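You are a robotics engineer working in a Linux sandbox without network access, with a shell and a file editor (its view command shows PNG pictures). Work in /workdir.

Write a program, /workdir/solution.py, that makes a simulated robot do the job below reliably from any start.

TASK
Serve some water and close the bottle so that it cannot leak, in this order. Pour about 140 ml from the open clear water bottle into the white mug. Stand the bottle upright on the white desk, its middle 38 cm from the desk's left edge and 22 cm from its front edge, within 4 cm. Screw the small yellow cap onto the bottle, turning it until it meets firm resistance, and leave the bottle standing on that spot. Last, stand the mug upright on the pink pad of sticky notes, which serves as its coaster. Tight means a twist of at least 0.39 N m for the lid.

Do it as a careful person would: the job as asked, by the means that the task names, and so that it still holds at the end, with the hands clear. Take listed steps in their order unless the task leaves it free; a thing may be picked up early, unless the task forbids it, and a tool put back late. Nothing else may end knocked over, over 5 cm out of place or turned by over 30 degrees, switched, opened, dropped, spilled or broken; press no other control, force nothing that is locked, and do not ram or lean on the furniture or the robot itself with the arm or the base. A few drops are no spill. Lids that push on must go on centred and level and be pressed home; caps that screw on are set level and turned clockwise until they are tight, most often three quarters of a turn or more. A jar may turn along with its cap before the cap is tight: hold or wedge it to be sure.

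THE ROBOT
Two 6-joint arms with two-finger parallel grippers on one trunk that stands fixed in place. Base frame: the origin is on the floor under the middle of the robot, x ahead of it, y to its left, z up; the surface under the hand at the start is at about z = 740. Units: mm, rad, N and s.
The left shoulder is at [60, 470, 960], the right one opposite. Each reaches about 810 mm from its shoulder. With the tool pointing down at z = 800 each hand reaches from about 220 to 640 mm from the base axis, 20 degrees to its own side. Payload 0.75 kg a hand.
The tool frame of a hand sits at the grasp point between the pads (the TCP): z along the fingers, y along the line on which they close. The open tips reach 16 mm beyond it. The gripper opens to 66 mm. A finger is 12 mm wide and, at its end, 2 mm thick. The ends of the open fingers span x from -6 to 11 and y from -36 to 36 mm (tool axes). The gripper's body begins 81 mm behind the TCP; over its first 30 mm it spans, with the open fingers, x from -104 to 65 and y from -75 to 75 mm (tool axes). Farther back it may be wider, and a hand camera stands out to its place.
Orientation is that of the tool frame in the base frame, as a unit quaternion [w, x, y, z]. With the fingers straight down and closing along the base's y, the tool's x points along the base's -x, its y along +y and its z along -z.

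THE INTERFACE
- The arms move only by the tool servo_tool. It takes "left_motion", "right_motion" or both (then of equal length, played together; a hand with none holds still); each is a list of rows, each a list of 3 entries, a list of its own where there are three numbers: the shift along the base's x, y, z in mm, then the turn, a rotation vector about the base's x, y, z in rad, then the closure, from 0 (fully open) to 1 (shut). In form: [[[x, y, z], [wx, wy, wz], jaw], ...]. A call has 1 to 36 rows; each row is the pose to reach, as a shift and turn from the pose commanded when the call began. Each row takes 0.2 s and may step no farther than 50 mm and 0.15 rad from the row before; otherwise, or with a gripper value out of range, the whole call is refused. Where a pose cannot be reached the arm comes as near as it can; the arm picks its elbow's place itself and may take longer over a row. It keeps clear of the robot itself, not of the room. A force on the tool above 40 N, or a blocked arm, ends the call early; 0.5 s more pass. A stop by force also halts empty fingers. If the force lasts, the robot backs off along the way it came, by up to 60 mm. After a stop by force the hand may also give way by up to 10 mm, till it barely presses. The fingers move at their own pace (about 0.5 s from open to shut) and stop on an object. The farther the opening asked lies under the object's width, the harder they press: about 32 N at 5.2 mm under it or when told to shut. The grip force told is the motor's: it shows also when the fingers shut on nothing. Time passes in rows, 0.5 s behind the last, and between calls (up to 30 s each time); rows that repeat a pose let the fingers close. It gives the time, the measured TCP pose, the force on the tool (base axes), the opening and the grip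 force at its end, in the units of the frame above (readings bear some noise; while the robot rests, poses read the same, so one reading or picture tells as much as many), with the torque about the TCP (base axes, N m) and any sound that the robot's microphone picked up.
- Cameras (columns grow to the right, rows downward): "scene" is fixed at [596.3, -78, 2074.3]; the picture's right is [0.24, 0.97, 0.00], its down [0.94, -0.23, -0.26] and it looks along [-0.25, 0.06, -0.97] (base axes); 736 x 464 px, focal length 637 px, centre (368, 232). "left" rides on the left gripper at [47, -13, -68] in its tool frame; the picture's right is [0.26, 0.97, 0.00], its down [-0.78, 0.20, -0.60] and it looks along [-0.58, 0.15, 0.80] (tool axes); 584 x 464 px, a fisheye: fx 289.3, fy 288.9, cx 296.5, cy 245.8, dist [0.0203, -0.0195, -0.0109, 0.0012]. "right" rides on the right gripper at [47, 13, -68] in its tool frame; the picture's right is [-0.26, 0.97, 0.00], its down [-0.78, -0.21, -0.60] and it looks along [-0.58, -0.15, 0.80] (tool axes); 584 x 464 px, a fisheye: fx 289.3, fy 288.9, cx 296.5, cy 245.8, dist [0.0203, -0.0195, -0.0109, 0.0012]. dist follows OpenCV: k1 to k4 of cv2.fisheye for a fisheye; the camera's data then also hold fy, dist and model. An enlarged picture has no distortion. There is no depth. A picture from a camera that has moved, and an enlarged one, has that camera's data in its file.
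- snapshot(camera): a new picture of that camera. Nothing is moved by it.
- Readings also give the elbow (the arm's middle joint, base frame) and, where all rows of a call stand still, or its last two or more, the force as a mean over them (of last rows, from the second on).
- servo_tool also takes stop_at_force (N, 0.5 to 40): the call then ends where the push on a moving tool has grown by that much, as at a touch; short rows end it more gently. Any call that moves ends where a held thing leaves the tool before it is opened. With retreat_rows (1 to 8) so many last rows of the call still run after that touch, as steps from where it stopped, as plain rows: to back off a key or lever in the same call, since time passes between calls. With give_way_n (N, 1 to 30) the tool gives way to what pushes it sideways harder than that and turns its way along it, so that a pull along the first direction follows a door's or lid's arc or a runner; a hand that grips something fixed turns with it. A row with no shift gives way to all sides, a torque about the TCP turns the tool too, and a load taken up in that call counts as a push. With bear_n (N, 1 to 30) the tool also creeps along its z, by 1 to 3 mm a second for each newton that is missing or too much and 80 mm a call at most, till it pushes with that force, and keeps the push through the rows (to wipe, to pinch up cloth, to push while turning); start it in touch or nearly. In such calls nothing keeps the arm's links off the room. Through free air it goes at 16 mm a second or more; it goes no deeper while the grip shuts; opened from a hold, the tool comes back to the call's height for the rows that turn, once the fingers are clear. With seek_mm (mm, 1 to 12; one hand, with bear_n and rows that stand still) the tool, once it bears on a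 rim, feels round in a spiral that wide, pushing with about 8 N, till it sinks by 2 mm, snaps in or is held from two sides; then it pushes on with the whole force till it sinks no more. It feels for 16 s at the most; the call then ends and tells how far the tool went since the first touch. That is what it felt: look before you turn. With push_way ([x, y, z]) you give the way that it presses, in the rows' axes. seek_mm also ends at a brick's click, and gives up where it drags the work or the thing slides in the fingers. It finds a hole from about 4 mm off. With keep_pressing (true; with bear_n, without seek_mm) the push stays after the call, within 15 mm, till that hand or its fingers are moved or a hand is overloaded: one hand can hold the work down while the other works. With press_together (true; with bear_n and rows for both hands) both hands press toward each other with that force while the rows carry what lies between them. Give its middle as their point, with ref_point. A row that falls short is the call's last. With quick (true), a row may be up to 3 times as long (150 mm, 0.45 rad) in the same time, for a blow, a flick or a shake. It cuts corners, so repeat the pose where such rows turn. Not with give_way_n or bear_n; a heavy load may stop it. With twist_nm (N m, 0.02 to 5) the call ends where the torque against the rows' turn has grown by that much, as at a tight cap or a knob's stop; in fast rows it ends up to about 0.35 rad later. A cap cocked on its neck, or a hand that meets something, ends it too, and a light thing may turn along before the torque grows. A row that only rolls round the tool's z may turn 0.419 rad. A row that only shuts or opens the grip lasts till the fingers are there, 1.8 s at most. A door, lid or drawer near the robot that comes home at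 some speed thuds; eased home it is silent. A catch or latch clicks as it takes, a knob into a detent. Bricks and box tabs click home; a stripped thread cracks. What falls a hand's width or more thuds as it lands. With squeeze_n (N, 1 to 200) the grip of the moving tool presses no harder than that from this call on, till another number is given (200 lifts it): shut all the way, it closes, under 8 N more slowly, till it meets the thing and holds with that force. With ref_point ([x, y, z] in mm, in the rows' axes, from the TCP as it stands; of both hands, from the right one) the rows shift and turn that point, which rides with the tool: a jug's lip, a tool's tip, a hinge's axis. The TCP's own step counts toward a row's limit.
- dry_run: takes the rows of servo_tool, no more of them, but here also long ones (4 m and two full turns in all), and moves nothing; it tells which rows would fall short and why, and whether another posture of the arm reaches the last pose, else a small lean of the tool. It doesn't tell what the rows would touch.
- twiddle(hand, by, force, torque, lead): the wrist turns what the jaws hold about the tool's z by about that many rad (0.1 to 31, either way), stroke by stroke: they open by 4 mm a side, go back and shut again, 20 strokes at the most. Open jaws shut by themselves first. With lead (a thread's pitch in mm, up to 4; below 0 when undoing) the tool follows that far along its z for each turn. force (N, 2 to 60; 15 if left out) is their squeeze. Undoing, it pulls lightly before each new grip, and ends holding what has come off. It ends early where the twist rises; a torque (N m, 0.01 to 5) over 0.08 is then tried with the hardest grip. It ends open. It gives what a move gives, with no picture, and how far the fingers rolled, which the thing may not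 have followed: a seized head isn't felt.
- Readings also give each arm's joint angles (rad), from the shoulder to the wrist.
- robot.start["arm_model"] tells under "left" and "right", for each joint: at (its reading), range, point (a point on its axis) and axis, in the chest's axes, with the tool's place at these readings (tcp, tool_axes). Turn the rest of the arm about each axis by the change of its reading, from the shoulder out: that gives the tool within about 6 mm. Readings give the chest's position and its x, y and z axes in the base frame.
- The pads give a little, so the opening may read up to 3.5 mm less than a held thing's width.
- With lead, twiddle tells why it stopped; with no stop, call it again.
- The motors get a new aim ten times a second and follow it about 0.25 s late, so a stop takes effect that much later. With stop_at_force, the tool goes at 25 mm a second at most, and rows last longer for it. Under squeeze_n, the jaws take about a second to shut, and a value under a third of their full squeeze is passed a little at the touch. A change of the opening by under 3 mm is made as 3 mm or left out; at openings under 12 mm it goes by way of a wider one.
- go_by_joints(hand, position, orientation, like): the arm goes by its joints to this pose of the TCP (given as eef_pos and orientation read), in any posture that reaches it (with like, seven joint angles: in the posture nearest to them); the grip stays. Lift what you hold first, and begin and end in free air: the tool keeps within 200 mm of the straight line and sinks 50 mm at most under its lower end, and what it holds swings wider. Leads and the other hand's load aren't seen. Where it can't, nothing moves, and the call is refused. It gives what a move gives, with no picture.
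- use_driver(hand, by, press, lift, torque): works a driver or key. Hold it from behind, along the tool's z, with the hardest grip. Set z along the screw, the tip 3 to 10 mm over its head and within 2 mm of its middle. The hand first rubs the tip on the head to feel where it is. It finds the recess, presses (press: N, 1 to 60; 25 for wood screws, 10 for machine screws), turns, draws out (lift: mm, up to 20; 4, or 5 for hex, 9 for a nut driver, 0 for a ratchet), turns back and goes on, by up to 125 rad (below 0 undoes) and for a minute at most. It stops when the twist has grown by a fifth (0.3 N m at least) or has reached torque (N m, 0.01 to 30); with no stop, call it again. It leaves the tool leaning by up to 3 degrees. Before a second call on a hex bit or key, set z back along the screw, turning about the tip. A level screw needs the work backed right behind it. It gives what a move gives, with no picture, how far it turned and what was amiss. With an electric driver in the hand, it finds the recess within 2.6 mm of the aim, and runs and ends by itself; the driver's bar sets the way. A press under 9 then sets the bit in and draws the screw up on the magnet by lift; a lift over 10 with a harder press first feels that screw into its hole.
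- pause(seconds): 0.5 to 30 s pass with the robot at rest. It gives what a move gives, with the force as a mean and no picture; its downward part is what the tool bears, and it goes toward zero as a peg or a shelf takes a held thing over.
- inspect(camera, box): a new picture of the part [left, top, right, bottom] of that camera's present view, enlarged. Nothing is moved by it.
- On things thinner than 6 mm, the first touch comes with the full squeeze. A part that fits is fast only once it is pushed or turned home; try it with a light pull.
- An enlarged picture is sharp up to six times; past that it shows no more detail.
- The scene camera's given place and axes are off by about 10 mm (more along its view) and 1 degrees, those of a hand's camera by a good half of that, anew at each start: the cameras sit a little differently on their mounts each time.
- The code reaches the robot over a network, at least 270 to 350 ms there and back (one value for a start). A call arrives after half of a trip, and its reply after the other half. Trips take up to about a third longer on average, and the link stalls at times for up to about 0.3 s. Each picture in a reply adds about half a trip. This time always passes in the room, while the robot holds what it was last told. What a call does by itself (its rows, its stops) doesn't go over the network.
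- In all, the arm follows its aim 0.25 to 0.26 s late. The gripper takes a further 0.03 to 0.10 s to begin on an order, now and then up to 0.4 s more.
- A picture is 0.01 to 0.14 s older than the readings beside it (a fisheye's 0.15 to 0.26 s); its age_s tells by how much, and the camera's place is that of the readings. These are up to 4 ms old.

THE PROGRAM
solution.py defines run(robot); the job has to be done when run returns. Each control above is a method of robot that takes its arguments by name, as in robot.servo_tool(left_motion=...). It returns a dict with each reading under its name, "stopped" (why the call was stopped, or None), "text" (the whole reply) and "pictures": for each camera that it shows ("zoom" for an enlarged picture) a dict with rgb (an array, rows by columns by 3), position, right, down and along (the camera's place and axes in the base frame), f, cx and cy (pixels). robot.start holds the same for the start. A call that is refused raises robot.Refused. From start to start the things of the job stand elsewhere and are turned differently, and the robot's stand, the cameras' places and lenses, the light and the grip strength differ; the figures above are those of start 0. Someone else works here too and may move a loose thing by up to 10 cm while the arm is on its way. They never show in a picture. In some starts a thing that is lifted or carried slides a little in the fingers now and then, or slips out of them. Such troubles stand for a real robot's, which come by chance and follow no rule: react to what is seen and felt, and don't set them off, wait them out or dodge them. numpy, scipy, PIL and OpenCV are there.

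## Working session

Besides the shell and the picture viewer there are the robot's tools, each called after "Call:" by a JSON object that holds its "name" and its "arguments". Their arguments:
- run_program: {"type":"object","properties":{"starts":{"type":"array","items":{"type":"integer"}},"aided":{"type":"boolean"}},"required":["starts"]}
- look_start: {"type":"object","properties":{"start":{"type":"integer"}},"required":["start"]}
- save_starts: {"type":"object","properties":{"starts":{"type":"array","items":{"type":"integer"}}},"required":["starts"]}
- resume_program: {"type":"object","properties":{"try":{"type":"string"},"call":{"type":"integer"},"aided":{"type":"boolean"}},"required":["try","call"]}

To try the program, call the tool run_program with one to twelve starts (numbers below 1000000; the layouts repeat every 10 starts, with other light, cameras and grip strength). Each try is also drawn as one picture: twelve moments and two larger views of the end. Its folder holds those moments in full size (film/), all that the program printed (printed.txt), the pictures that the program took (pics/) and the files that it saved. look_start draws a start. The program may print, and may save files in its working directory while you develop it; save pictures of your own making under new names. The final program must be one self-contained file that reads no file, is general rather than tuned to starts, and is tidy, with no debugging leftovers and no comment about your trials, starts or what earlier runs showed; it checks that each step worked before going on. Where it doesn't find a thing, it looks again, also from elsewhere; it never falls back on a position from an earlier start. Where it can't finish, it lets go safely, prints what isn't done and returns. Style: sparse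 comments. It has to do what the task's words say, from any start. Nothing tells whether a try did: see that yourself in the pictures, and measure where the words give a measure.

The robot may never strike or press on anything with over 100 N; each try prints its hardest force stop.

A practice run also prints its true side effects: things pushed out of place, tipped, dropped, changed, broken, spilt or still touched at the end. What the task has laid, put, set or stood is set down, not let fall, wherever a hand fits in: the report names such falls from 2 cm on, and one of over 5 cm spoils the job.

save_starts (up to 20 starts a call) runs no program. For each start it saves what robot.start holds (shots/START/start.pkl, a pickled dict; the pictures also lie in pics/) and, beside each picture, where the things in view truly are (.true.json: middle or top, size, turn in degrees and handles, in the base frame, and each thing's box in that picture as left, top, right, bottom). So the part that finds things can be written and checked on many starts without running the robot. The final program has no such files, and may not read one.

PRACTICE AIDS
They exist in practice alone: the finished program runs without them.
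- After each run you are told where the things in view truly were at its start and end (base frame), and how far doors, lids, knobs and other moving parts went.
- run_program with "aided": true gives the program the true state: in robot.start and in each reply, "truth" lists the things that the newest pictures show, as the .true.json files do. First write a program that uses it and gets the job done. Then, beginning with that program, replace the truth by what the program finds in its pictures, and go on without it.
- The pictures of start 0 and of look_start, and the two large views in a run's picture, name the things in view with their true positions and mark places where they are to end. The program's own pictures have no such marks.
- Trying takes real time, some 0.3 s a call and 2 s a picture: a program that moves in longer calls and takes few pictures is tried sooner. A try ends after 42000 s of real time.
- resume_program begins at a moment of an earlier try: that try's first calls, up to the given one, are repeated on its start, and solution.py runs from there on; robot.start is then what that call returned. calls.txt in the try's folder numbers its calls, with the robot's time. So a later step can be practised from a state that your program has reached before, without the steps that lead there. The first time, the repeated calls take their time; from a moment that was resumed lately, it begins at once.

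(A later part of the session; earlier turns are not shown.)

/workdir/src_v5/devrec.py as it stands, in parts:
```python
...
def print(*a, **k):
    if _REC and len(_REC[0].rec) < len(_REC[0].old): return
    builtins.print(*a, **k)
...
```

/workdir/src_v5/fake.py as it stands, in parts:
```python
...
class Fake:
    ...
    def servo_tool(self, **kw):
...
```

```bash
cd /workdir; for s in 22 28 29; do echo "=== $s"; cut -c1-210 runs/024_start$s/printed.txt | grep -v -e '\] turn ' -e '\] lowered' ; done
```

```text
=== 22
[0] == finding the things 0.0
[42] calibration 0.7005157389293971 5623
[42] bottle [ 578.58 -143.9   937.51] 0.51
[42] mug [373.77 -33.07 834.39] 0.66
[42] cap [ 297.65 -190.72  745.89] 0.8
[42] handle 0.4895178 160
[42] pad [396.  154.  748.3] goal [ 417.81 -132.05  738.3 ]
[42] == pouring 93.0
[44] look left mug [375.42 -33.69 834.39] [ 1.65 -0.62  0.  ] 0.62 False
[46] look left mug [374.84 -33.67 834.39] [-0.58  0.02  0.  ] 0.81 False
[54] took mug 6.9 [0.31 3.11 1.27] -90.0 -0.8660254037844382
[65] look left mug [367.93  46.92 833.3 ] [ 0.09 -6.84  0.  ] 0.74 False
[68] look right bottle [ 584.45 -144.36  936.75] [ 5.87 -0.45 -0.76] 0.72 True
[70] look right bottle [ 586.06 -145.37  936.35] [ 7.45 -1.71 -1.16] 0.72 True
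[74] took bottle 56.4 [ 0.85 -0.09 -0.63] -2.837397557085362 -0.3420201433256686
[78] slide [0.64 0.55 1.24] 0.68
[80] look left mug [369.91  47.58 833.3 ] [1.98 0.66 0.  ] 0.96 False
[81] gauge [369.91  47.58 833.3 ] 0.97 15.0 0.002 188.0
[85]   ring [-2.4  0.   0.4] 0.52 0.4 [  -0.     -0.   -120.27]
[85] gauge [369.91  47.58 833.3 ] 0.85 19.0 0.002 194.8
[85] tilt 49.4 0.0 [ 0.11 -0.99  2.16]
[87] gauge [370.15  47.42 833.3 ] 0.83 30.0 0.002 196.5
[87] tilt 53.8 0.0 [ 0.03 -1.1   1.59]
[89] gauge [370.07  47.58 833.3 ] 0.84 18.5 0.002 198.2
[89] tilt 57.9 0.0 [ 0.15 -0.53  0.89]
[91] gauge [370.07  47.58 833.3 ] 0.86 16.0 0.002 199.8
[91] tilt 61.7 0.0 [ 0.97 -0.04  0.85]
[93] gauge [369.91  47.42 833.3 ] 0.87 12.0 0.002 201.5
[93] tilt 65.3 0.0 [0.53 0.02 1.44]
[95] gauge [370.07  47.42 833.3 ] 0.89 15.0 0.002 203.2
[95] tilt 68.6 0.0 [ 1.03 -0.02  1.74]
[97] gauge [370.07  47.58 833.3 ] 0.91 24.5 0.002 204.9
[97] tilt 71.8 0.0 [ 0.65 -0.4   0.41]
[99] gauge [370.07  47.58 833.3 ] 0.91 20.5 0.002 206.5
[99] tilt 74.3 0.0 [ 0.88 -0.6   0.96]
[101] gauge [370.07  47.42 833.3 ] 0.91 70.5 0.002 208.3
[101] tilt 76.3 0.0 [ 1.32 -1.01  0.53]
[103]   ring [-0.44  0.    0.84] 0.59 0.38 [   1.44   -0.   -120.4 ]
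[103] gauge [370.07  47.58 833.3 ] 0.91 34.5 0.002 209.9
[103] tilt 77.9 0.0 [ 1.28 -0.93  1.28]
[105]   ring [-0. -0.  2.] 0.55 0.41 [   1.7    -0.   -120.63]
[105] gauge [369.91  47.58 833.3 ] 0.91 31.5 0.002 211.6
[105] tilt 79.4 0.0 [ 0.99 -1.03 -0.34]
[107]   ring [-0.4  -0.   -1.16] 0.55 0.45 [   1.7     0.   -121.31]
[107] gauge [370.07  47.58 833.3 ] 0.93 12.5 0.003 213.3
[107] tilt 80.7 0.0 [ 1.13 -1.92 -1.82]
[109]   ring [-0.16  0.   -0.56] 0.55 0.47 [   1.94    0.   -120.85]
[109] gauge [369.91  47.58 833.3 ] 0.92 18.5 0.003 215.0
[109] tilt 81.9 0.0 [ 1.85 -0.05 -0.34]
[111]   ring [ 0.   0.  -0.4] 0.55 0.5 [   2.04    0.   -120.61]
[111] gauge [369.91  47.58 833.3 ] 0.93 14.0 0.003 216.8
[111] tilt 82.9 0.0 [ 0.79  0.92 -0.75]
[113]   ring [-0.16 -0.   -0.4 ] 0.55 0.52 [   2.04    0.   -120.41]
[113] gauge [369.91  47.74 833.3 ] 0.93 69.0 0.002 218.4
[113] tilt 83.9 0.0 [ 0.25  1.13 -0.03]
[115]   ring [ 0.16 -0.    0.16] 0.55 0.53 [   2.14    0.   -120.2 ]
[115] gauge [370.07  47.58 833.3 ] 0.93 33.0 0.002 220.0
[115] tilt 84.9 0.0 [-0.34  1.24  0.44]
[117]   ring [ 0.16 -0.   -0.4 ] 0.54 0.56 [   2.04    0.   -120.29]
[117] gauge [370.15  47.58 833.3 ] 0.93 44.0 0.002 221.7
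[117] tilt 85.9 0.0 [-0.87  2.68  1.75]
[119]   ring [ 0.16 -0.   -0.4 ] 0.54 0.58 [   1.94    0.   -120.04]
[119] gauge [370.07  47.42 833.3 ] 0.94 21.5 0.003 223.4
[119] tilt 86.9 0.0 [-0.53  2.3   1.38]
[121]   ring [-0.24 -0.    0.84] 0.53 0.58 [   1.85    0.   -119.77]
[121] gauge [370.07  47.58 833.3 ] 0.93 12.5 0.002 225.0
[121] tilt 87.9 0.0 [0.15 1.39 2.33]
[123]   ring [ 0.16  0.   -0.4 ] 0.53 0.61 [   1.99    0.   -120.34]
[123] gauge [370.07  47.58 833.3 ] 0.92 88.5 0.018 226.6
[123] tilt 88.9 0.0 [0.16 0.89 0.85]
[125]   ring [ 0.16 -0.    0.24] 0.53 0.63 [   1.9     0.   -120.06]
[125] gauge [370.07  47.58 833.3 ] 0.92 85.5 0.023 228.3
[125] tilt 89.9 9.75 [0.18 2.77 1.71]
[127]   ring [-0.16 -0.   -0.56] 0.53 0.64 [   1.8     0.   -120.23]
[127] gauge [370.07  47.42 833.3 ] 0.93 79.0 0.055 229.9
[127] tilt 90.9 35.1 [0.29 2.3  1.3 ]
[129]   ring [-0.4  -0.    0.84] 0.53 0.64 [   1.9     0.   -119.83]
[129] gauge [370.07  47.26 833.3 ] 0.91 78.5 0.043 231.7
[129] tilt 91.9 37.05 [0.73 3.62 4.98]
[131]   ring [ 0.4 -0.  -0.4] 0.53 0.66 [   2.14    0.   -120.42]
[131] gauge [370.15  47.34 833.3 ] 0.93 71.5 0.062 233.4
[131] tilt 92.9 64.35 [0.09 0.74 2.4 ]
[133]   ring [ 0.  -0.  -0.6] 0.54 0.67 [   1.9     0.   -120.14]
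[133] gauge [370.07  47.42 833.3 ] 0.93 64.0 0.056 235.2
[133] tilt 93.9 93.6 [-0.08  0.19  3.09]
[135]   ring [0.24 0.   0.4 ] 0.54 0.67 [   1.9     0.   -119.72]
[135] gauge [370.15  47.42 833.3 ] 0.91 61.0 0.054 236.9
[135] tilt 94.6 105.3 [-0.23  1.04  5.7 ]
[137]   ring [-0.16  0.   -0.24] 0.54 0.68 [   1.75    0.   -120.  ]
[137] gauge [370.15  47.42 833.3 ] 0.92 58.5 0.042 238.6
[137] tilt 95.1 115.05 [-0.56  1.89  4.93]
[139]   ring [-0.16  0.    0.24] 0.54 0.69 [   1.85    0.   -119.83]
[139] gauge [370.15  47.42 833.3 ] 0.91 54.5 0.06 240.3
[139] tilt 95.5 130.65 [-0.45  1.38  4.94]
[141]   ring [-0.   0.  -0.4] 0.54 0.68 [   1.94    0.   -120.  ]
[141] gauge [370.31  47.34 833.3 ] 0.91 54.5 0.056 242.1
[141] tilt 95.6 130.65 [1.4  0.83 7.04]
[143]   ring [-0.16 -0.    0.24] 0.53 0.68 [   1.94    0.   -119.72]
[143] gauge [370.15  47.42 833.3 ] 0.91 52.5 0.05 243.8
[143] tilt 95.8 138.45 [1.39 0.46 7.21]
[146]   ring [0.24 0.   1.  ] 0.54 0.45 [   2.04    0.   -119.89]
[146] gauge [370.07  47.42 833.3 ] 0.93 52.0 0.072 248.7
The mug holds about 140 ml.
[147] == standing the bottle 253.5
[161] look right bottle [ 423.6  -130.98  939.36] [ 4.67 -1.35  1.16] 0.72 True
[161] == closing the bottle 281.7
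[163] look right cap [ 297.3  -190.45  745.89] [-0.35  0.27  0.  ] 0.89 False
[165] look right cap [ 296.93 -191.22  745.89] [-0.37 -0.77  0.  ] 0.85 False
[170] took cap 30.7 [0.83 1.59 1.64] 69.6047746942895 -1.0
[174] look left bottle [ 429.56 -135.79  935.64] [10.31 -6.85 -2.56] 0.67 True
[176] look left bottle [ 423.81 -130.    938.8 ] [ 3.83 -1.96  0.6 ] 0.94 True
[181] took bottle 56.6 [-1.13 -0.21 -1.03] -44.04417137867726 -0.13917310096006547
[185] align [-1.08  0.56 -0.16] 0.82 [ 0.16 -2.6   0.  ] 0.53
[190] seated 0 [ 0.07  0.48 -0.63] [13.1, 12.0, 16.2]
[199] == letting go of the bottle 375.4
[215] find bottle [ 420.02 -128.18  938.5 ] 0.8405679630327828
[216] == standing the mug on the pad 418.4
[218] look left mug [369.74  49.38 833.3 ] [-0.17  1.8   0.  ] 0.64 False
[220] look left mug [369.65  50.33 833.3 ] [-0.09  0.95  0.  ] 0.48 False
[223] took mug 3.8 [ 1.05  1.35 -0.04] -29.999999999999996 -1.0
[226] pad [398.  156.  748.3] [396.  154.  748.3]
[235] look left mug [400.24 159.89 843.3 ] [3.   5.33 0.  ] 0.48 False
[236] == clearing the hands 454.1
[246] find bottle [ 419.28 -128.68  939.18] 0.8156336055526252
Done.
=== 28
[0] == finding the things 0.0
[42] calibration 0.7528072604214736 6501
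[42] bottle [607.95 -20.01 941.78] 0.53
[42] mug [346.58 130.15 837.55] 0.61
[42] cap [348.91 -88.41 747.62] 0.79
[42] handle 0.59321815 355
[42] pad [448.   262.   751.35] goal [468.78 -27.33 741.35]
[42] == pouring 93.4
[44] look right bottle [608.66 -18.04 943.34] [0.71 1.98 1.56] 0.7 True
[46] look right bottle [610.63 -18.22 942.62] [3.25 0.29 0.84] 0.57 True
[50] took bottle 57.6 [-1.66  2.02 -0.49] 24.393635376993235 -0.3420201433256686
[54] slide [-0.61 -0.46  0.16] 0.68
[56] look left mug [347.48 129.53 837.55] [ 0.9  -0.62  0.  ] 0.89 False
[57] gauge [347.48 129.53 837.55] 0.89 22.5 0.001 144.7
[61]   ring [ 0.16 -0.    6.76] 0.48 0.4 [   0.      0.   -119.05]
[61] gauge [347.32 130.13 837.55] 0.79 36.5 0.002 151.5
[61] tilt 49.4 0.0 [ 0.31 -1.73 -0.18]
[63] gauge [347.48 129.93 837.55] 0.79 21.5 0.002 153.4
[63] tilt 53.8 0.0 [0.23 0.13 1.52]
[65] gauge [347.88 129.53 837.55] 0.8 12.0 0.002 155.1
[65] tilt 57.9 0.0 [0.03 0.03 1.39]
[67] gauge [347.64 129.77 837.55] 0.83 21.0 0.002 156.9
[67] tilt 61.7 0.0 [ 1.5  -0.9   3.48]
[69] gauge [347.88 129.53 837.55] 0.86 41.5 0.002 158.8
[69] tilt 65.3 0.0 [ 1.5  -1.64  1.01]
[71] gauge [347.64 129.53 837.55] 0.88 36.0 0.002 160.6
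[71] tilt 68.6 0.0 [ 1.08 -1.27  1.26]
[73] gauge [347.88 129.37 837.55] 0.88 23.5 0.002 162.2
[73] tilt 71.8 0.0 [ 1.19 -0.82  2.58]
[75] gauge [347.72 129.53 837.55] 0.89 19.5 0.002 163.9
[75] tilt 74.3 0.0 [ 1.44 -2.16  1.69]
[77] gauge [347.64 129.53 837.55] 0.88 12.0 0.002 165.8
[77] tilt 76.3 0.0 [ 1.36 -1.34  2.22]
[79]   ring [-0.28 -0.   -6.36] 0.55 0.37 [  -0.1     0.   -121.18]
[79] gauge [347.72 129.53 837.55] 0.88 16.5 0.002 167.5
[79] tilt 77.9 0.0 [ 1.41 -1.1   2.43]
[81]   ring [-0.44 -0.   -3.16] 0.57 0.4 [   0.07    0.   -119.45]
[81] gauge [347.64 129.37 837.55] 0.9 18.0 0.002 169.3
[81] tilt 79.4 0.0 [ 0.08 -0.95  1.82]
[83]   ring [ 0.24  0.   -2.76] 0.56 0.44 [   0.34    0.   -118.43]
[83] gauge [347.48 129.69 837.55] 0.89 22.5 0.002 170.9
[83] tilt 80.7 0.0 [-0.69 -0.2   1.41]
[85]   ring [ 0.16  0.   -1.52] 0.57 0.47 [   0.19    0.   -117.36]
[85] gauge [347.48 129.69 837.55] 0.89 28.5 0.002 172.7
[85] tilt 81.9 0.0 [-0.54 -0.91  1.03]
[87]   ring [ 0.4 -0.  -0.4] 0.56 0.49 [   0.1    0.  -116.7]
[87] gauge [347.64 129.53 837.55] 0.89 21.0 0.002 174.4
[87] tilt 82.9 0.0 [-0.43 -0.68  1.46]
[89]   ring [ 0.    0.   -0.16] 0.55 0.5 [  -0.14    0.   -116.51]
[89] gauge [347.48 129.37 837.55] 0.9 26.0 0.002 176.0
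[89] tilt 83.9 0.0 [-0.67 -1.15  1.22]
[91]   ring [ 0.    0.   -0.16] 0.54 0.53 [  -0.14    0.   -116.43]
[91] gauge [347.64 129.53 837.55] 0.89 17.0 0.002 177.7
[91] tilt 84.9 0.0 [-0.74  0.71  1.66]
[93]   ring [-0.24 -0.   -0.24] 0.54 0.55 [  -0.14    0.   -116.34]
[93] gauge [347.48 129.53 837.55] 0.89 23.0 0.002 179.4
[93] tilt 85.9 0.0 [-0.68  0.42  1.43]
[95]   ring [-0.16 -0.    0.08] 0.54 0.57 [  -0.     0.  -116.2]
[95] gauge [347.32 129.53 837.55] 0.88 21.5 0.002 181.2
[95] tilt 86.9 0.0 [-0.27 -0.53  0.93]
[97]   ring [ 0.   -0.   -0.56] 0.54 0.59 [   0.1     0.   -116.25]
[97] gauge [347.32 129.53 837.55] 0.89 84.5 0.023 183.0
[97] tilt 87.9 13.65 [-1.    1.07  0.56]
[99]   ring [-0.16  0.   -0.4 ] 0.54 0.61 [   0.1     0.   -115.86]
[99] gauge [347.48 129.29 837.55] 0.9 81.5 0.029 184.7
[99] tilt 88.9 25.349999999999998 [-0.59  0.46  0.02]
[101]   ring [0.  0.  0.6] 0.53 0.62 [   0.19    0.   -115.58]
[101] gauge [347.64 129.37 837.55] 0.89 78.0 0.052 186.4
[101] tilt 89.9 39.0 [ 0.01 -0.77  0.55]
[103]   ring [-0.    0.   -0.56] 0.54 0.63 [   0.19    0.   -116.  ]
[103] gauge [347.48 129.53 837.55] 0.88 72.0 0.063 188.1
[103] tilt 90.9 62.4 [ 1.8  -2.21 -0.49]
[105]   ring [0.  0.  0.4] 0.54 0.65 [   0.19    0.   -115.61]
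[105] gauge [347.64 129.69 837.55] 0.88 66.5 0.058 189.7
[105] tilt 91.9 83.85 [ 0.28 -0.12  1.24]
[107]   ring [0. 0. 0.] 0.54 0.66 [   0.19    0.   -115.89]
[107] gauge [347.48 129.29 837.55] 0.89 62.0 0.066 191.4
[107] tilt 92.7 101.39999999999999 [ 0.06 -0.19  2.01]
[109]   ring [-0.24 -0.    0.84] 0.54 0.67 [   0.19    0.   -115.89]
[109] gauge [346.92 129.53 837.55] 0.89 57.5 0.045 193.2
[109] tilt 93.3 118.95 [-0.53 -0.23  2.47]
[111]   ring [-0.   0.  -0.4] 0.54 0.67 [   0.34    0.   -116.48]
[111] gauge [347.48 129.53 837.55] 0.9 55.5 0.049 195.0
[111] tilt 93.6 126.75 [ 1.16 -1.13  2.46]
[113]   ring [0.  0.  0.6] 0.54 0.67 [   0.34    0.   -116.2 ]
[113] gauge [347.48 129.53 837.55] 0.9 52.0 0.063 196.8
[113] tilt 93.8 140.4 [-0.04  0.7   3.75]
[116]   ring [-0.16 -0.   -0.76] 0.55 0.41 [   0.34    0.   -116.62]
[116] gauge [347.48 129.53 837.55] 0.88 49.5 0.077 201.6
The mug holds about 150 ml.
[117] == standing the bottle 206.3
[131] look right bottle [473.7  -42.18 941.09] [18.29 -0.79 -0.16] 0.79 True
[131] == closing the bottle 231.2
[133] look right cap [349.61 -86.2  747.62] [0.71 2.2  0.  ] 0.82 False
[135] look right cap [349.66 -86.49 747.62] [ 0.04 -0.29  0.  ] 0.78 False
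[139] took cap 30.7 [0.46 2.61 0.65] -37.12941649900596 -0.9510565162951536
[143] look left bottle [461.83 -45.98 940.25] [ 6.29 -2.59 -1.  ] 0.77 True
[145] look left bottle [469.31 -47.47 942.25] [13.84 -3.89  1.  ] 0.96 True
[153] took bottle 56.6 [-0.49  0.25  1.16] -22.387724611930185 -0.13917310096006547
[156] align [-0.44  0.4   2.  ] 0.88 [4.   3.68 0.  ] 0.37
[160] seated 0 [-0.04  1.01 -0.79] [4.7, 4.5, -1.3]
[180] == letting go of the bottle 344.4
[196] find bottle [456.42 -40.82 940.71] 0.7795462012290955
[197] == standing the mug on the pad 390.1
[199] look left mug [348.1  129.57 837.55] [0.62 0.04 0.  ] 0.62 False
[201] look left mug [347.8  129.82 837.55] [-0.31  0.25  0.  ] 0.51 False
[207] took mug 4.6 [-0.67 -0.09 -1.62] -80.0 -1.0
[210] pad [454.   266.   751.35] [448.   262.   751.35]
[217] look left mug [452.6  262.15 846.35] [0.92 0.05 0.  ] 0.5 False
[218] == clearing the hands 425.9
[228] find bottle [456.42 -40.82 940.91] 0.785254975159963
Done.
=== 29
[0] == finding the things 0.0
[42] calibration 0.6842857142857143 6300
[42] bottle [626.13 -85.74 939.08] 0.49
[42] mug [542.41 148.68 834.39] 0.6
[42] cap [ 352.28 -141.92  746.61] 0.76
[42] handle 0.2987739 30
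[42] pad [370.   152.   749.06] goal [472.65 -82.35 739.06]
[42] == pouring 93.8
[44] look left mug [540.57 148.85 834.39] [-1.84  0.18  0.  ] 0.76 False
[46] look left mug [541.41 149.09 834.39] [0.84 0.23 0.  ] 0.58 False
[49] took mug 4.8 [ 0.54  0.7  -1.18] -40.0 -0.9659258262890683
[61] look left mug [477.75  54.36 834.06] [-1.97  1.78  0.  ] 0.46 False
[64] look right bottle [633.13 -83.7  938.52] [ 7.    2.04 -0.56] 0.75 True
[66] look right bottle [630.02 -84.61 939.32] [4.03 0.3  0.24] 0.58 True
[73] took bottle 56.1 [ 0.01  1.1  -0.05] 14.16615281516955 -0.3420201433256686
[77] slide [-2.04 -1.19  0.4 ] 0.64
[79] look left mug [477.07  53.7  834.06] [-0.68 -0.66  0.  ] 0.97 False
[80] gauge [476.91  53.7  834.06] 0.96 65.5 0.005 188.6
[84] gauge [477.07  53.46 834.06] 0.85 80.5 0.004 195.3
[84] tilt 49.4 0.0 [-0.58 -0.39  0.96]
[86] gauge [477.23  53.54 834.06] 0.86 45.0 0.003 197.0
[86] tilt 53.8 0.0 [-0.45 -0.19  1.95]
[88] gauge [477.07  53.46 834.06] 0.88 89.0 0.004 198.7
[88] tilt 57.9 0.0 [-0.29  0.33  1.3 ]
[90] gauge [477.07  53.14 834.06] 0.89 42.0 0.006 200.4
[90] tilt 61.7 0.0 [ 1.19 -0.32  1.81]
[92] gauge [477.23  53.54 834.06] 0.9 55.5 0.005 202.1
[92] tilt 65.3 0.0 [ 0.53 -0.84  1.65]
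[94] gauge [476.91  53.7  834.06] 0.89 53.5 0.004 203.8
[94] tilt 68.6 0.0 [ 0.28 -2.16  0.1 ]
[96] gauge [477.07  53.14 834.06] 0.91 29.5 0.006 205.4
[96] tilt 71.8 0.0 [ 0.38 -1.48  1.34]
[98] gauge [477.07  53.3  834.06] 0.91 27.0 0.004 207.1
[98] tilt 74.3 0.0 [ 0.88 -1.18  2.03]
[100]   ring [-1.16  0.   -3.  ] 0.56 0.38 [   0.      0.   -118.85]
[100] gauge [477.07  53.14 834.06] 0.91 17.0 0.005 208.9
[100] tilt 76.3 0.0 [ 1.26 -1.11  2.05]
[102]   ring [-1.  -0.  -4.6] 0.53 0.42 [   0.7     0.   -117.97]
[102] gauge [476.91  53.7  834.06] 0.93 24.0 0.004 210.6
[102] tilt 77.9 0.0 [ 0.39 -1.12  1.55]
[104]   ring [-0.16 -0.   -2.16] 0.54 0.46 [   1.3     0.   -116.35]
[104] gauge [476.91  53.7  834.06] 0.93 71.0 0.004 212.4
[104] tilt 79.4 0.0 [ 0.01 -0.43  1.46]
[106]   ring [ 0.    0.   -1.24] 0.53 0.49 [   1.39    0.   -115.44]
[106] gauge [476.91  53.54 834.06] 0.94 46.0 0.004 214.2
[106] tilt 80.7 0.0 [ 0.11 -0.66  1.04]
[108]   ring [-0.24  0.   -0.  ] 0.54 0.51 [   1.39    0.   -114.86]
[108] gauge [476.91  53.54 834.06] 0.93 36.0 0.004 215.9
[108] tilt 81.9 0.0 [ 0.26 -0.12  1.92]
[110]   ring [ 0.   -0.    0.16] 0.51 0.53 [   1.54    0.   -114.86]
[110] gauge [476.91  53.38 834.06] 0.94 86.5 0.006 217.7
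[110] tilt 82.9 0.0 [-0.04  0.56  2.65]
[112]   ring [0.24 0.   0.56] 0.53 0.56 [   1.54    0.   -114.95]
[112] gauge [477.07  53.54 834.06] 0.93 74.0 0.003 219.4
[112] tilt 83.9 0.0 [-0.19  0.31  1.98]
[114]   ring [ 0.24 -0.    0.84] 0.54 0.57 [   1.39    0.   -115.29]
[114] gauge [477.07  53.7  834.06] 0.95 31.0 0.004 221.1
[114] tilt 84.9 0.0 [ 0.43 -0.98  1.05]
[116]   ring [-0.    0.   -0.76] 0.53 0.59 [   1.25    0.   -115.85]
[116] gauge [477.07  53.54 834.06] 0.94 16.5 0.004 222.9
[116] tilt 85.9 0.0 [ 0.12 -1.91  0.8 ]
[118]   ring [-0.24 -0.   -0.16] 0.54 0.62 [   1.25    0.   -115.31]
[118] gauge [477.07  53.86 834.06] 0.97 25.5 0.005 224.7
[118] tilt 86.9 0.0 [-0.71 -0.96 -0.01]
[120]   ring [ 0.16 -0.    0.6 ] 0.55 0.62 [   1.39    0.   -115.2 ]
[120] gauge [477.07  53.46 834.06] 0.96 84.5 0.019 226.3
[120] tilt 87.9 13.65 [ 0.03 -0.19  1.84]
[122]   ring [0.16 0.   0.  ] 0.55 0.64 [   1.3     0.   -115.62]
[122] gauge [476.91  53.38 834.06] 0.94 83.0 0.026 228.2
[122] tilt 88.9 19.5 [-0.28 -1.17  1.11]
[124]   ring [ 0.24 -0.   -0.4 ] 0.55 0.67 [   1.2     0.   -115.62]
[124] gauge [476.91  53.3  834.06] 0.96 77.5 0.054 229.9
[124] tilt 89.9 40.949999999999996 [-1.35 -1.7  -1.58]
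[126]   ring [-0.16 -0.    0.4 ] 0.56 0.69 [   1.06    0.   -115.34]
[126] gauge [477.07  53.86 834.06] 0.94 73.0 0.022 231.7
[126] tilt 90.9 58.5 [-1.93 -2.01 -2.3 ]
[128]   ring [ 0.4   0.   -0.84] 0.55 0.7 [   1.15    0.   -115.62]
[128] gauge [477.07  53.54 834.06] 0.95 66.0 0.055 233.4
[128] tilt 91.9 85.8 [-1.44 -1.9  -1.48]
[130]   ring [ 0.   -0.    0.24] 0.56 0.7 [   0.91    0.   -115.03]
[130] gauge [476.91  53.94 834.06] 0.95 62.5 0.053 235.1
[130] tilt 92.7 99.45 [-0.86  0.22  2.05]
[132]   ring [-0.24 -0.    0.24] 0.55 0.7 [   0.91    0.   -115.2 ]
[132] gauge [476.91  53.46 834.06] 0.94 59.5 0.058 236.8
[132] tilt 93.3 111.14999999999999 [-1.27  0.42  2.24]
[134]   ring [0.16 0.   0.16] 0.55 0.7 [   1.06    0.   -115.37]
[134] gauge [477.07  53.46 834.06] 0.97 56.5 0.048 238.5
[134] tilt 93.7 122.85 [-1.1  -1.79  3.2 ]
[136]   ring [-0.24 -0.   -0.4 ] 0.55 0.71 [   0.96    0.   -115.48]
[136] gauge [477.07  53.46 834.06] 0.97 51.5 0.049 240.3
[136] tilt 93.9 142.35 [-0.42 -1.73  3.15]
[139]   ring [-0.16 -0.   -1.48] 0.53 0.47 [   1.1    0.  -115.2]
[139] gauge [476.91  53.46 834.06] 0.93 52.5 0.073 245.2
The mug holds about 138 ml.
[140] == standing the bottle 249.9
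[155] look right bottle [476.5 -95.9 938.8] [17.82 -0.81 -0.16] 0.73 True
[155] == closing the bottle 278.4
[157] look right cap [ 352.5  -140.01  746.61] [0.21 1.91 0.  ] 0.87 False
[159] look right cap [ 351.73 -140.39  746.61] [-0.77 -0.38  0.  ] 0.86 False
[164] took cap 30.7 [ 0.29 -1.17  0.42] 68.30246732526342 -1.0
[168] look left bottle [463.61 -98.34 938.72] [ 4.8  -4.4  -0.24] 0.71 True
[170] look left bottle [ 474.97 -103.13  938.36] [16.99 -7.38 -0.6 ] 0.97 True
[175] took bottle 56.3 [ 1.18 -0.27  0.89] -29.73232930152818 -0.13917310096006547
[179] align [ 1.72  1.   -0.88] 0.84 [ 5.16 -3.6   0.  ] 0.5
[184] seated 0 [ 0.02 -0.65  5.23] [24.0, 21.4, 11.3]
[185] seated 2.2 [-0.48 -1.15  5.24] [-0.1, 1.0, -1.6]
[186] seated 3.5 [ 0.52 -0.85  5.36] [5.9, 8.0, 0.3]
[187] seated 5 [-0.57 -1.55  6.06] [8.4, 6.8, 1.9]
[190] align [-0.64  0.32  1.4 ] 0.84 [ 1.4 -1.6  0. ] 0.52
[196] seated 0 [0.35 0.4  6.94] [24.0, 22.2, 11.2]
[197] seated 2.2 [0.15 0.29 6.43] [-2.2, -2.0, -2.9]
[198] seated 3.5 [-0.15  0.59  6.94] [16.4, 14.6, 7.8]
[199] seated 5 [-0.85  0.5   7.02] [-2.3, -0.7, -0.5]
[202] align [-0.72  0.16  0.88] 0.84 [0.76 1.32 0.  ] 0.54
Trouble while closing the bottle: the cap didn't go on the neck
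[204] == closing the bottle 395.3
[228] look right cap [ 357.08 -135.81  746.61] [0.83 1.44 0.  ] 0.86 False
[230] look right cap [ 356.74 -135.7   746.61] [-0.34  0.11  0.  ] 0.87 False
[234] took cap 30.9 [0.22 0.48 0.38] -31.678327395218837 -0.9848077530122084
[238] look left bottle [ 467.58 -103.22  936.53] [-1.71 -4.31 -2.44] 0.74 True
[240] look left bottle [460.76 -98.31 938.53] [-6.3   4.63 -0.44] 0.65 True
[244] took bottle 53.2 [-0.02 -1.22 -0.11] -34.26760269838568 -0.25881904510252074
[247] align [-1.16  1.16  1.56] 0.86 [-7.24  7.    0.  ] 0.53
[253] seated 0 [-0.1  -0.35  0.07] [27.4, 20.9, 8.9]
[267] == letting go of the bottle 552.9
[283] find bottle [461.13 -93.97 938.78] 0.708336075146993
[284] == standing the mug on the pad 593.8
[286] look left mug [476.65  54.38 834.06] [-0.42  0.68  0.  ] 0.69 False
[288] look left mug [476.91  54.68 834.06] [0.26 0.3  0.  ] 0.53 False
[293] took mug 5.6 [ 0.17 -0.68 -2.73] -80.0 -0.9659258262890683
[296] pad [370.   152.   749.06] [370.   152.   749.06]
[306] look left mug [373.36 153.68 844.06] [ 1.25 -0.06  0.  ] 0.54 False
[307] == clearing the hands 632.0
[317] find bottle [461.23 -93.97 938.7 ] 0.7175900439421335
Done.
```

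View /workdir/runs/024_start28/film.png

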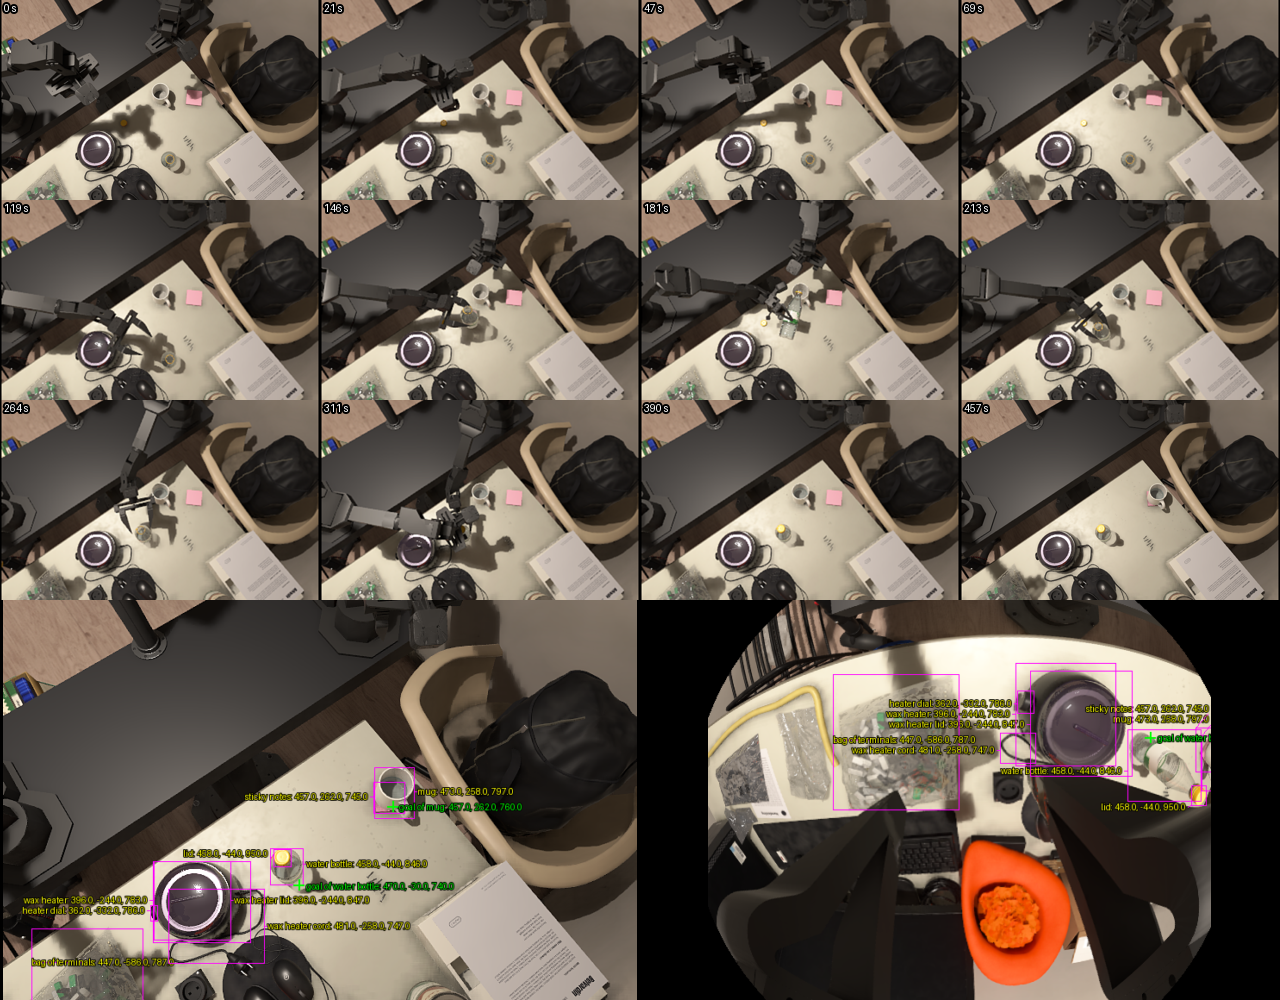

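```bash
cd /workdir; cat /tmp/tr.py; python3 /tmp/tr.py 024_start28 mug left 200 218; python3 /tmp/tr.py 024_start28 'sticky notes' left 205 218
```

```text
import sys; sys.path.insert(0,'/workdir/src')
from vw import *
d=loadrun(sys.argv[1]); name=sys.argv[2]; side=sys.argv[3]; a,b=int(sys.argv[4]),int(sys.argv[5])
ch=Chain(d['start'],side); err=d['err'][side]; last=None
for n,(c,kw,r) in enumerate(d['rec']):
    if side+'_eef_pos' in r: last=r
    if not a<=n+1<=b: continue
    w,x,y,z=last[side+'_orientation']; p,R=ch.fk(ch.ik(np.array(last[side+'_eef_pos']),Rotation.from_quat([x,y,z,w]).as_matrix())[0]+err[:6])
    t=[x for x in r.get('truth',[]) if x['name']==name]
    extra=[l for l in r.get('text','').split('\n') if not l.startswith(('left','right','chest','time')) and c=='servo_tool']
    print(n+1,c,len(kw.get(side+'_motion',[])),last['time'],p.round(),last[side+'_grip_width'],(t[0]['centre'],t[0]['yaw'],t[0]['tilt'],R.T@(t[0]['centre']-p)) if t else '',extra or '')
200 servo_tool 5 395.9 [308. 123. 894.] 39.6 ([368.0, 129.0, 787.0], -1.0, 0, array([ -5.05,  60.07, 106.51])) 
201 inspect 0 395.9 [308. 123. 894.] 39.6 ([368.0, 129.0, 787.0], -1.0, 0, array([ -5.05,  60.07, 106.51])) 
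202 servo_tool 3 398.0 [310. 124. 867.] 39.6 ([368.0, 129.0, 787.0], -1.0, 0, array([-5.27, 58.05, 79.73])) 
203 servo_tool 2 399.3 [310. 125. 864.] 39.6 ([368.0, 129.0, 787.0], -1.0, 0, array([-6.05, 57.42, 77.44])) 
204 servo_tool 2 400.6 [312. 123. 864.] 39.6 ([368.0, 129.0, 787.0], -1.0, 0, array([-3.67, 56.11, 77.48])) 
205 servo_tool 6 402.7 [311. 125. 812.] 39.6 ([368.0, 129.0, 787.0], -1.0, 0, array([-5.71, 56.72, 25.43])) 
206 servo_tool 2 403.9 [311. 123. 812.] 39.6 ([368.0, 129.0, 787.0], -1.0, 0, array([-4.34, 57.07, 24.41])) 
207 servo_tool 6 406.2 [310. 123. 811.] 4.6 ([367.0, 129.0, 788.0], 0.0, 0, array([-3.88, 56.91, 22.81])) 
208 servo_tool 4 408.0 [310. 124. 833.] 4.6 ([366.0, 130.0, 807.0], 0.0, 2, array([-3.33, 56.64, 25.33])) 
209 servo_tool 26 414.1 [507. 264. 858.] 3.6 ([564.0, 258.0, 805.0], -14.0, 2, array([-6.13, 57.13, 53.04])) 
210 snapshot 0 414.1 [507. 264. 858.] 3.6 ([564.0, 258.0, 805.0], -14.0, 2, array([-6.13, 57.13, 53.04])) 
211 servo_tool 9 417.4 [412. 265. 856.] 3.6 ([469.0, 260.0, 803.0], -14.0, 3, array([-5.21, 57.43, 52.63])) 
212 servo_tool 4 419.1 [412. 264. 850.] 3.6 ([470.0, 259.0, 798.0], -14.0, 2, array([-4.74, 57.62, 52.07])) 
213 servo_tool 3 420.6 [415. 262. 848.] 3.6 ([473.0, 258.0, 797.0], -14.0, 0, array([-3.55, 57.69, 51.76])) 
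214 servo_tool 2 421.9 [415. 262. 848.] 3.6 ([473.0, 258.0, 797.0], -14.0, 0, array([-3.25, 57.68, 52.05])) 
215 servo_tool 3 423.5 [415. 262. 848.] 39.6 ([473.0, 258.0, 797.0], -14.0, 0, array([-3.45, 57.59, 52.06])) 
216 servo_tool 7 425.9 [416. 262. 918.] 39.6 ([473.0, 258.0, 797.0], -14.0, 0, array([ -2.6 ,  56.19, 121.37])) 
217 inspect 0 425.9 [416. 262. 918.] 39.6 ([473.0, 258.0, 797.0], -14.0, 0, array([ -2.6 ,  56.19, 121.37])) 
218 snapshot 0 425.9 [416. 262. 918.] 39.6 ([473.0, 258.0, 797.0], -14.0, 0, array([ -2.6 ,  56.19, 121.37])) 
205 servo_tool 6 402.7 [311. 125. 812.] 39.6 ([452.0, 261.0, 745.0], -134.0, 0, array([109.51, 162.54,  67.52])) 
206 servo_tool 2 403.9 [311. 123. 812.] 39.6 ([452.0, 261.0, 745.0], -134.0, 0, array([111.17, 162.98,  65.45])) 
207 servo_tool 6 406.2 [310. 123. 811.] 4.6 ([452.0, 261.0, 745.0], -134.0, 0, array([111.92, 163.32,  64.85])) 
208 servo_tool 4 408.0 [310. 124. 833.] 4.6 ([452.0, 261.0, 745.0], -134.0, 0, array([110.75, 164.37,  86.82])) 
209 servo_tool 26 414.1 [507. 264. 858.] 3.6 ([457.0, 262.0, 745.0], -124.0, 0, array([ -2.58, -49.53, 113.67])) 
210 snapshot 0 414.1 [507. 264. 858.] 3.6 ([457.0, 262.0, 745.0], -124.0, 0, array([ -2.58, -49.53, 113.67])) 
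211 servo_tool 9 417.4 [412. 265. 856.] 3.6 ([457.0, 262.0, 745.0], -124.0, 0, array([ -3.36,  45.81, 110.71])) 
212 servo_tool 4 419.1 [412. 264. 850.] 3.6 ([457.0, 262.0, 745.0], -124.0, 0, array([ -1.62,  44.51, 105.03])) 
213 servo_tool 3 420.6 [415. 262. 848.] 3.6 ([457.0, 262.0, 745.0], -124.0, 0, array([  1.05,  41.01, 103.49])) 
214 servo_tool 2 421.9 [415. 262. 848.] 3.6 ([457.0, 262.0, 745.0], -124.0, 0, array([  1.35,  41.  , 103.79])) 
215 servo_tool 3 423.5 [415. 262. 848.] 39.6 ([457.0, 262.0, 745.0], -124.0, 0, array([  1.12,  40.9 , 103.79])) 
216 servo_tool 7 425.9 [416. 262. 918.] 39.6 ([457.0, 262.0, 745.0], -124.0, 0, array([  1.74,  39.68, 173.18])) 
217 inspect 0 425.9 [416. 262. 918.] 39.6 ([457.0, 262.0, 745.0], -124.0, 0, array([  1.74,  39.68, 173.18])) 
218 snapshot 0 425.9 [416. 262. 918.] 39.6 ([457.0, 262.0, 745.0], -124.0, 0, array([  1.74,  39.68, 173.18])) 
```

```bash
cd /workdir; cat /tmp/c1.py; python3 /tmp/c1.py 024_start29 176 206;  python3 /tmp/c1.py 024_start29 244 256
```

```text
import sys; sys.path.insert(0,'/workdir/src')
from vw import *
d=loadrun(sys.argv[1]); a,b=int(sys.argv[2]),int(sys.argv[3])
for n,(c,kw,r) in enumerate(d['rec']):
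    if not a<=n+1<=b: continue
    t={x['name']:x for x in r.get('truth',[])}
    if 'lid' in t and 'water bottle' in t:
        B,L=t['water bottle'],t['lid']
        print(n+1,c[:5],'L' if 'left_motion' in kw else 'R',B['centre'],B['tilt'],B['yaw'],'lid',L['centre'],L['tilt'],L['yaw'],np.subtract(L['centre'],B['centre']),r.get('right_contact_force'),r.get('left_contact_force'))
print(t['water bottle'])
176 servo R [460.0, -95.0, 847.0] 1 -165.0 lid [437.0, -183.0, 1049.0] 3 6.0 [-23. -88. 202.] [-15.9, -13.7, -8.5] [-7.0, 14.7, 6.8]
177 servo R [460.0, -95.0, 847.0] 1 -165.0 lid [431.0, -106.0, 1013.0] 5 45.0 [-29. -11. 166.] [-18.5, -20.4, -9.4] [-6.3, 14.2, 6.4]
178 servo R [460.0, -95.0, 847.0] 1 -165.0 lid [431.0, -105.0, 973.0] 1 45.0 [-29. -10. 126.] [-17.0, -17.3, -6.9] [-6.9, 14.6, 7.8]
179 inspe R [460.0, -95.0, 847.0] 1 -165.0 lid [431.0, -105.0, 972.0] 1 45.0 [-29. -10. 125.] None None
180 servo R [460.0, -95.0, 847.0] 1 -165.0 lid [460.0, -97.0, 975.0] 1 45.0 [  0.  -2. 128.] [5.2, 5.0, 2.0] [-7.0, 14.8, 6.0]
181 servo R [460.0, -95.0, 847.0] 1 -165.0 lid [460.0, -97.0, 968.0] 1 45.0 [  0.  -2. 121.] [19.8, 17.7, 5.7] [-6.2, 14.9, 7.2]
182 servo R [460.0, -95.0, 847.0] 1 -165.0 lid [460.0, -96.0, 968.0] 0 45.0 [  0.  -1. 121.] [-7.5, -6.5, -7.1] [-6.4, 15.3, 5.6]
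183 servo R [460.0, -95.0, 847.0] 1 -165.0 lid [461.0, -96.0, 968.0] 0 45.0 [  1.  -1. 121.] [-7.9, -6.5, -7.6] [-7.6, 14.9, 6.8]
184 servo R [461.0, -95.0, 847.0] 1 -165.0 lid [461.0, -96.0, 960.0] 1 46.0 [  0.  -1. 113.] [24.0, 21.4, 11.3] [-6.7, 14.7, 6.4]
185 servo R [460.0, -95.0, 847.0] 1 -165.0 lid [461.0, -97.0, 960.0] 1 46.0 [  1.  -2. 113.] [-0.1, 1.0, -1.6] [-7.1, 14.7, 5.9]
186 servo R [461.0, -95.0, 847.0] 1 -165.0 lid [462.0, -96.0, 960.0] 1 46.0 [  1.  -1. 113.] [5.9, 8.0, 0.3] [-6.7, 13.4, 6.6]
187 servo R [461.0, -95.0, 847.0] 2 -165.0 lid [461.0, -97.0, 961.0] 2 45.0 [  0.  -2. 114.] [8.4, 6.8, 1.9] [-6.8, 14.0, 7.2]
188 servo R [461.0, -95.0, 847.0] 2 -165.0 lid [461.0, -98.0, 974.0] 2 45.0 [  0.  -3. 127.] [-24.4, -22.0, -9.6] [-6.6, 13.6, 5.6]
189 servo R [461.0, -95.0, 847.0] 2 -165.0 lid [440.0, -105.0, 970.0] 1 46.0 [-21. -10. 123.] [24.8, 22.0, 6.4] [-6.4, 13.9, 6.0]
190 inspe R [461.0, -95.0, 847.0] 2 -165.0 lid [440.0, -106.0, 969.0] 1 46.0 [-21. -11. 122.] None None
191 servo R [461.0, -95.0, 847.0] 2 -165.0 lid [464.0, -97.0, 968.0] 1 45.0 [  3.  -2. 121.] [24.4, 22.1, 7.5] [-6.6, 13.3, 6.9]
192 servo R [461.0, -95.0, 847.0] 2 -165.0 lid [464.0, -98.0, 968.0] 1 45.0 [  3.  -3. 121.] [15.1, 14.0, 3.2] [-6.4, 13.2, 5.9]
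193 servo R [461.0, -95.0, 847.0] 2 -165.0 lid [464.0, -96.0, 963.0] 1 45.0 [  3.  -1. 116.] [5.5, 4.8, -3.5] [-6.2, 13.6, 6.4]
194 servo R [461.0, -95.0, 847.0] 2 -165.0 lid [463.0, -98.0, 967.0] 1 45.0 [  2.  -3. 120.] [-10.5, -8.1, -9.9] [-6.6, 13.0, 5.9]
195 servo R [461.0, -95.0, 847.0] 2 -165.0 lid [465.0, -96.0, 969.0] 1 45.0 [  4.  -1. 122.] [23.1, 21.6, 7.6] [-6.3, 13.1, 6.6]
196 servo R [461.0, -95.0, 847.0] 2 -165.0 lid [465.0, -96.0, 961.0] 2 45.0 [  4.  -1. 114.] [24.0, 22.2, 11.2] [-6.2, 12.9, 5.6]
197 servo R [461.0, -95.0, 847.0] 2 -165.0 lid [464.0, -96.0, 960.0] 2 45.0 [  3.  -1. 113.] [-2.2, -2.0, -2.9] [-5.2, 13.4, 7.1]
198 servo R [462.0, -94.0, 847.0] 2 -165.0 lid [464.0, -96.0, 961.0] 2 46.0 [  2.  -2. 114.] [16.4, 14.6, 7.8] [-6.1, 12.4, 5.7]
199 servo R [462.0, -94.0, 847.0] 2 -165.0 lid [463.0, -96.0, 961.0] 1 46.0 [  1.  -2. 114.] [-2.3, -0.7, -0.5] [-5.5, 11.8, 5.9]
200 servo R [462.0, -94.0, 847.0] 2 -165.0 lid [464.0, -97.0, 974.0] 1 46.0 [  2.  -3. 127.] [-24.5, -21.7, -10.1] [-5.6, 10.9, 5.5]
201 servo R [462.0, -94.0, 847.0] 2 -165.0 lid [442.0, -106.0, 969.0] 1 46.0 [-20. -12. 122.] [24.9, 22.6, 6.4] [-4.3, 12.9, 5.7]
202 inspe R [462.0, -94.0, 847.0] 2 -165.0 lid [442.0, -106.0, 969.0] 1 46.0 [-20. -12. 122.] None None
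203 servo R [462.0, -94.0, 847.0] 2 -165.0 lid [465.0, -97.0, 963.0] 1 45.0 [  3.  -3. 116.] [-19.0, -17.4, -9.5] [1.6, -2.9, -0.2]
204 servo R [462.0, -94.0, 847.0] 2 -165.0 lid [465.0, -97.0, 969.0] 1 45.0 [  3.  -3. 122.] [-25.9, -24.0, -10.4] [2.2, -3.3, -0.4]
205 servo R [462.0, -94.0, 847.0] 2 -165.0 lid [465.0, -96.0, 987.0] 1 45.0 [  3.  -2. 140.] [-22.7, -19.3, -9.4] [2.3, -3.0, -1.1]
206 servo R [462.0, -94.0, 847.0] 2 -165.0 lid [399.0, -358.0, 1128.0] 2 -95.0 [ -63. -264.  281.] [17.4, 5.5, 11.7] [2.5, -3.4, 0.1]
{'name': 'water bottle', 'centre': [462.0, -94.0, 847.0], 'size': [64.0, 64.0, 213.0], 'yaw': -165.0, 'tilt': 2, 'foot_top_z': [739.0, 955.0]}
244 servo L [458.0, -93.0, 847.0] 0 -165.0 lid [325.0, -427.0, 1119.0] 10 130.0 [-133. -334.  272.] [0.9, 1.3, -9.1] [-9.8, 15.9, 6.4]
245 servo R [458.0, -94.0, 847.0] 0 -165.0 lid [447.0, -80.0, 1015.0] 5 -112.0 [-11.  14. 168.] [-23.2, -21.3, -11.9] [-9.4, 13.8, 5.9]
246 servo R [458.0, -94.0, 847.0] 0 -165.0 lid [449.0, -79.0, 973.0] 0 -113.0 [ -9.  15. 126.] [-15.3, -14.2, -3.9] [-8.7, 15.4, 6.5]
247 inspe R [458.0, -94.0, 847.0] 0 -165.0 lid [449.0, -79.0, 973.0] 0 -113.0 [ -9.  15. 126.] None None
248 servo R [458.0, -94.0, 847.0] 0 -165.0 lid [459.0, -93.0, 962.0] 1 -112.0 [  1.   1. 115.] [29.8, 24.0, 7.0] [-8.3, 14.7, 6.0]
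249 servo R [458.0, -94.0, 847.0] 0 -165.0 lid [459.0, -92.0, 963.0] 0 -112.0 [  1.   2. 116.] [-6.1, -3.9, -9.0] [-8.5, 15.0, 6.5]
250 servo R [458.0, -94.0, 847.0] 0 -165.0 lid [458.0, -91.0, 964.0] 0 -112.0 [  0.   3. 117.] [24.2, 20.8, 4.5] [-8.6, 15.7, 6.3]
251 servo R [458.0, -94.0, 847.0] 0 -165.0 lid [459.0, -93.0, 963.0] 0 -112.0 [  1.   1. 116.] [12.9, 10.3, -0.5] [-8.4, 14.5, 5.8]
252 servo R [458.0, -94.0, 847.0] 0 -165.0 lid [458.0, -93.0, 963.0] 0 -112.0 [  0.   1. 116.] [6.0, 5.4, -4.9] [-8.5, 15.0, 6.4]
253 servo R [458.0, -93.0, 847.0] 0 -165.0 lid [458.0, -93.0, 953.0] 0 -113.0 [  0.   0. 106.] [27.4, 20.9, 8.9] [-9.4, 12.7, 5.7]
254 servo R [458.0, -93.0, 847.0] 0 -165.0 lid [458.0, -93.0, 953.0] 0 -113.0 [  0.   0. 106.] [26.5, 20.1, 9.7] [-7.7, 14.0, 5.6]
255 servo R [458.0, -93.0, 847.0] 0 -166.0 lid [458.0, -93.0, 952.0] 0 -173.0 [  0.   0. 105.] [20.9, 17.6, 4.8] [-8.0, 13.0, 5.8]
256 servo R [457.0, -94.0, 847.0] 0 -166.0 lid [458.0, -94.0, 952.0] 0 128.0 [  1.   0. 105.] [-7.6, -9.7, -0.9] [-8.2, 12.7, 6.3]
{'name': 'water bottle', 'centre': [457.0, -94.0, 847.0], 'size': [64.0, 64.0, 213.0], 'yaw': -166.0, 'tilt': 0, 'foot_top_z': [740.0, 953.0]}
```

```bash
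cd /workdir; cp solution.py /tmp/sol024.py; cat > solution.py <<'EOF'
import numpy as np
def show(r, tag):
    t = {x['name']: x for x in r.get('truth', [])}
    B, L = t.get('water bottle'), t.get('lid')
    print(tag, r['time'], r['right_eef_pos'], r['right_contact_force'], r['right_grip_width'], r['stopped'])
    print('   ', [l for l in r['text'].split('\n') if not l.startswith(('left', 'right', 'chest', 'time'))])
    if B and L: print('   ', B['centre'], B['tilt'], L['centre'], L['tilt'])
def run(robot):
    show(robot.start, 'start')
    r = robot.servo_tool(right_motion=[[[0, 0, 0], [0, 0, 0], 1.0]] * 2, bear_n=6, seek_mm=6, push_way=[0, 0, -1])
    show(r, 'seek')
    r = robot.servo_tool(right_motion=[[[0, 0, 0], [0, 0, 0], 1.0]] * 2)
    show(r, 'still')
EOF
sed -n 183,186p runs/024_start29/calls.txt | cut -c1-300
```

```text
183 344.7 s servo_tool
184 347.2 s servo_tool
185 351.3 s servo_tool
186 355.4 s servo_tool
```

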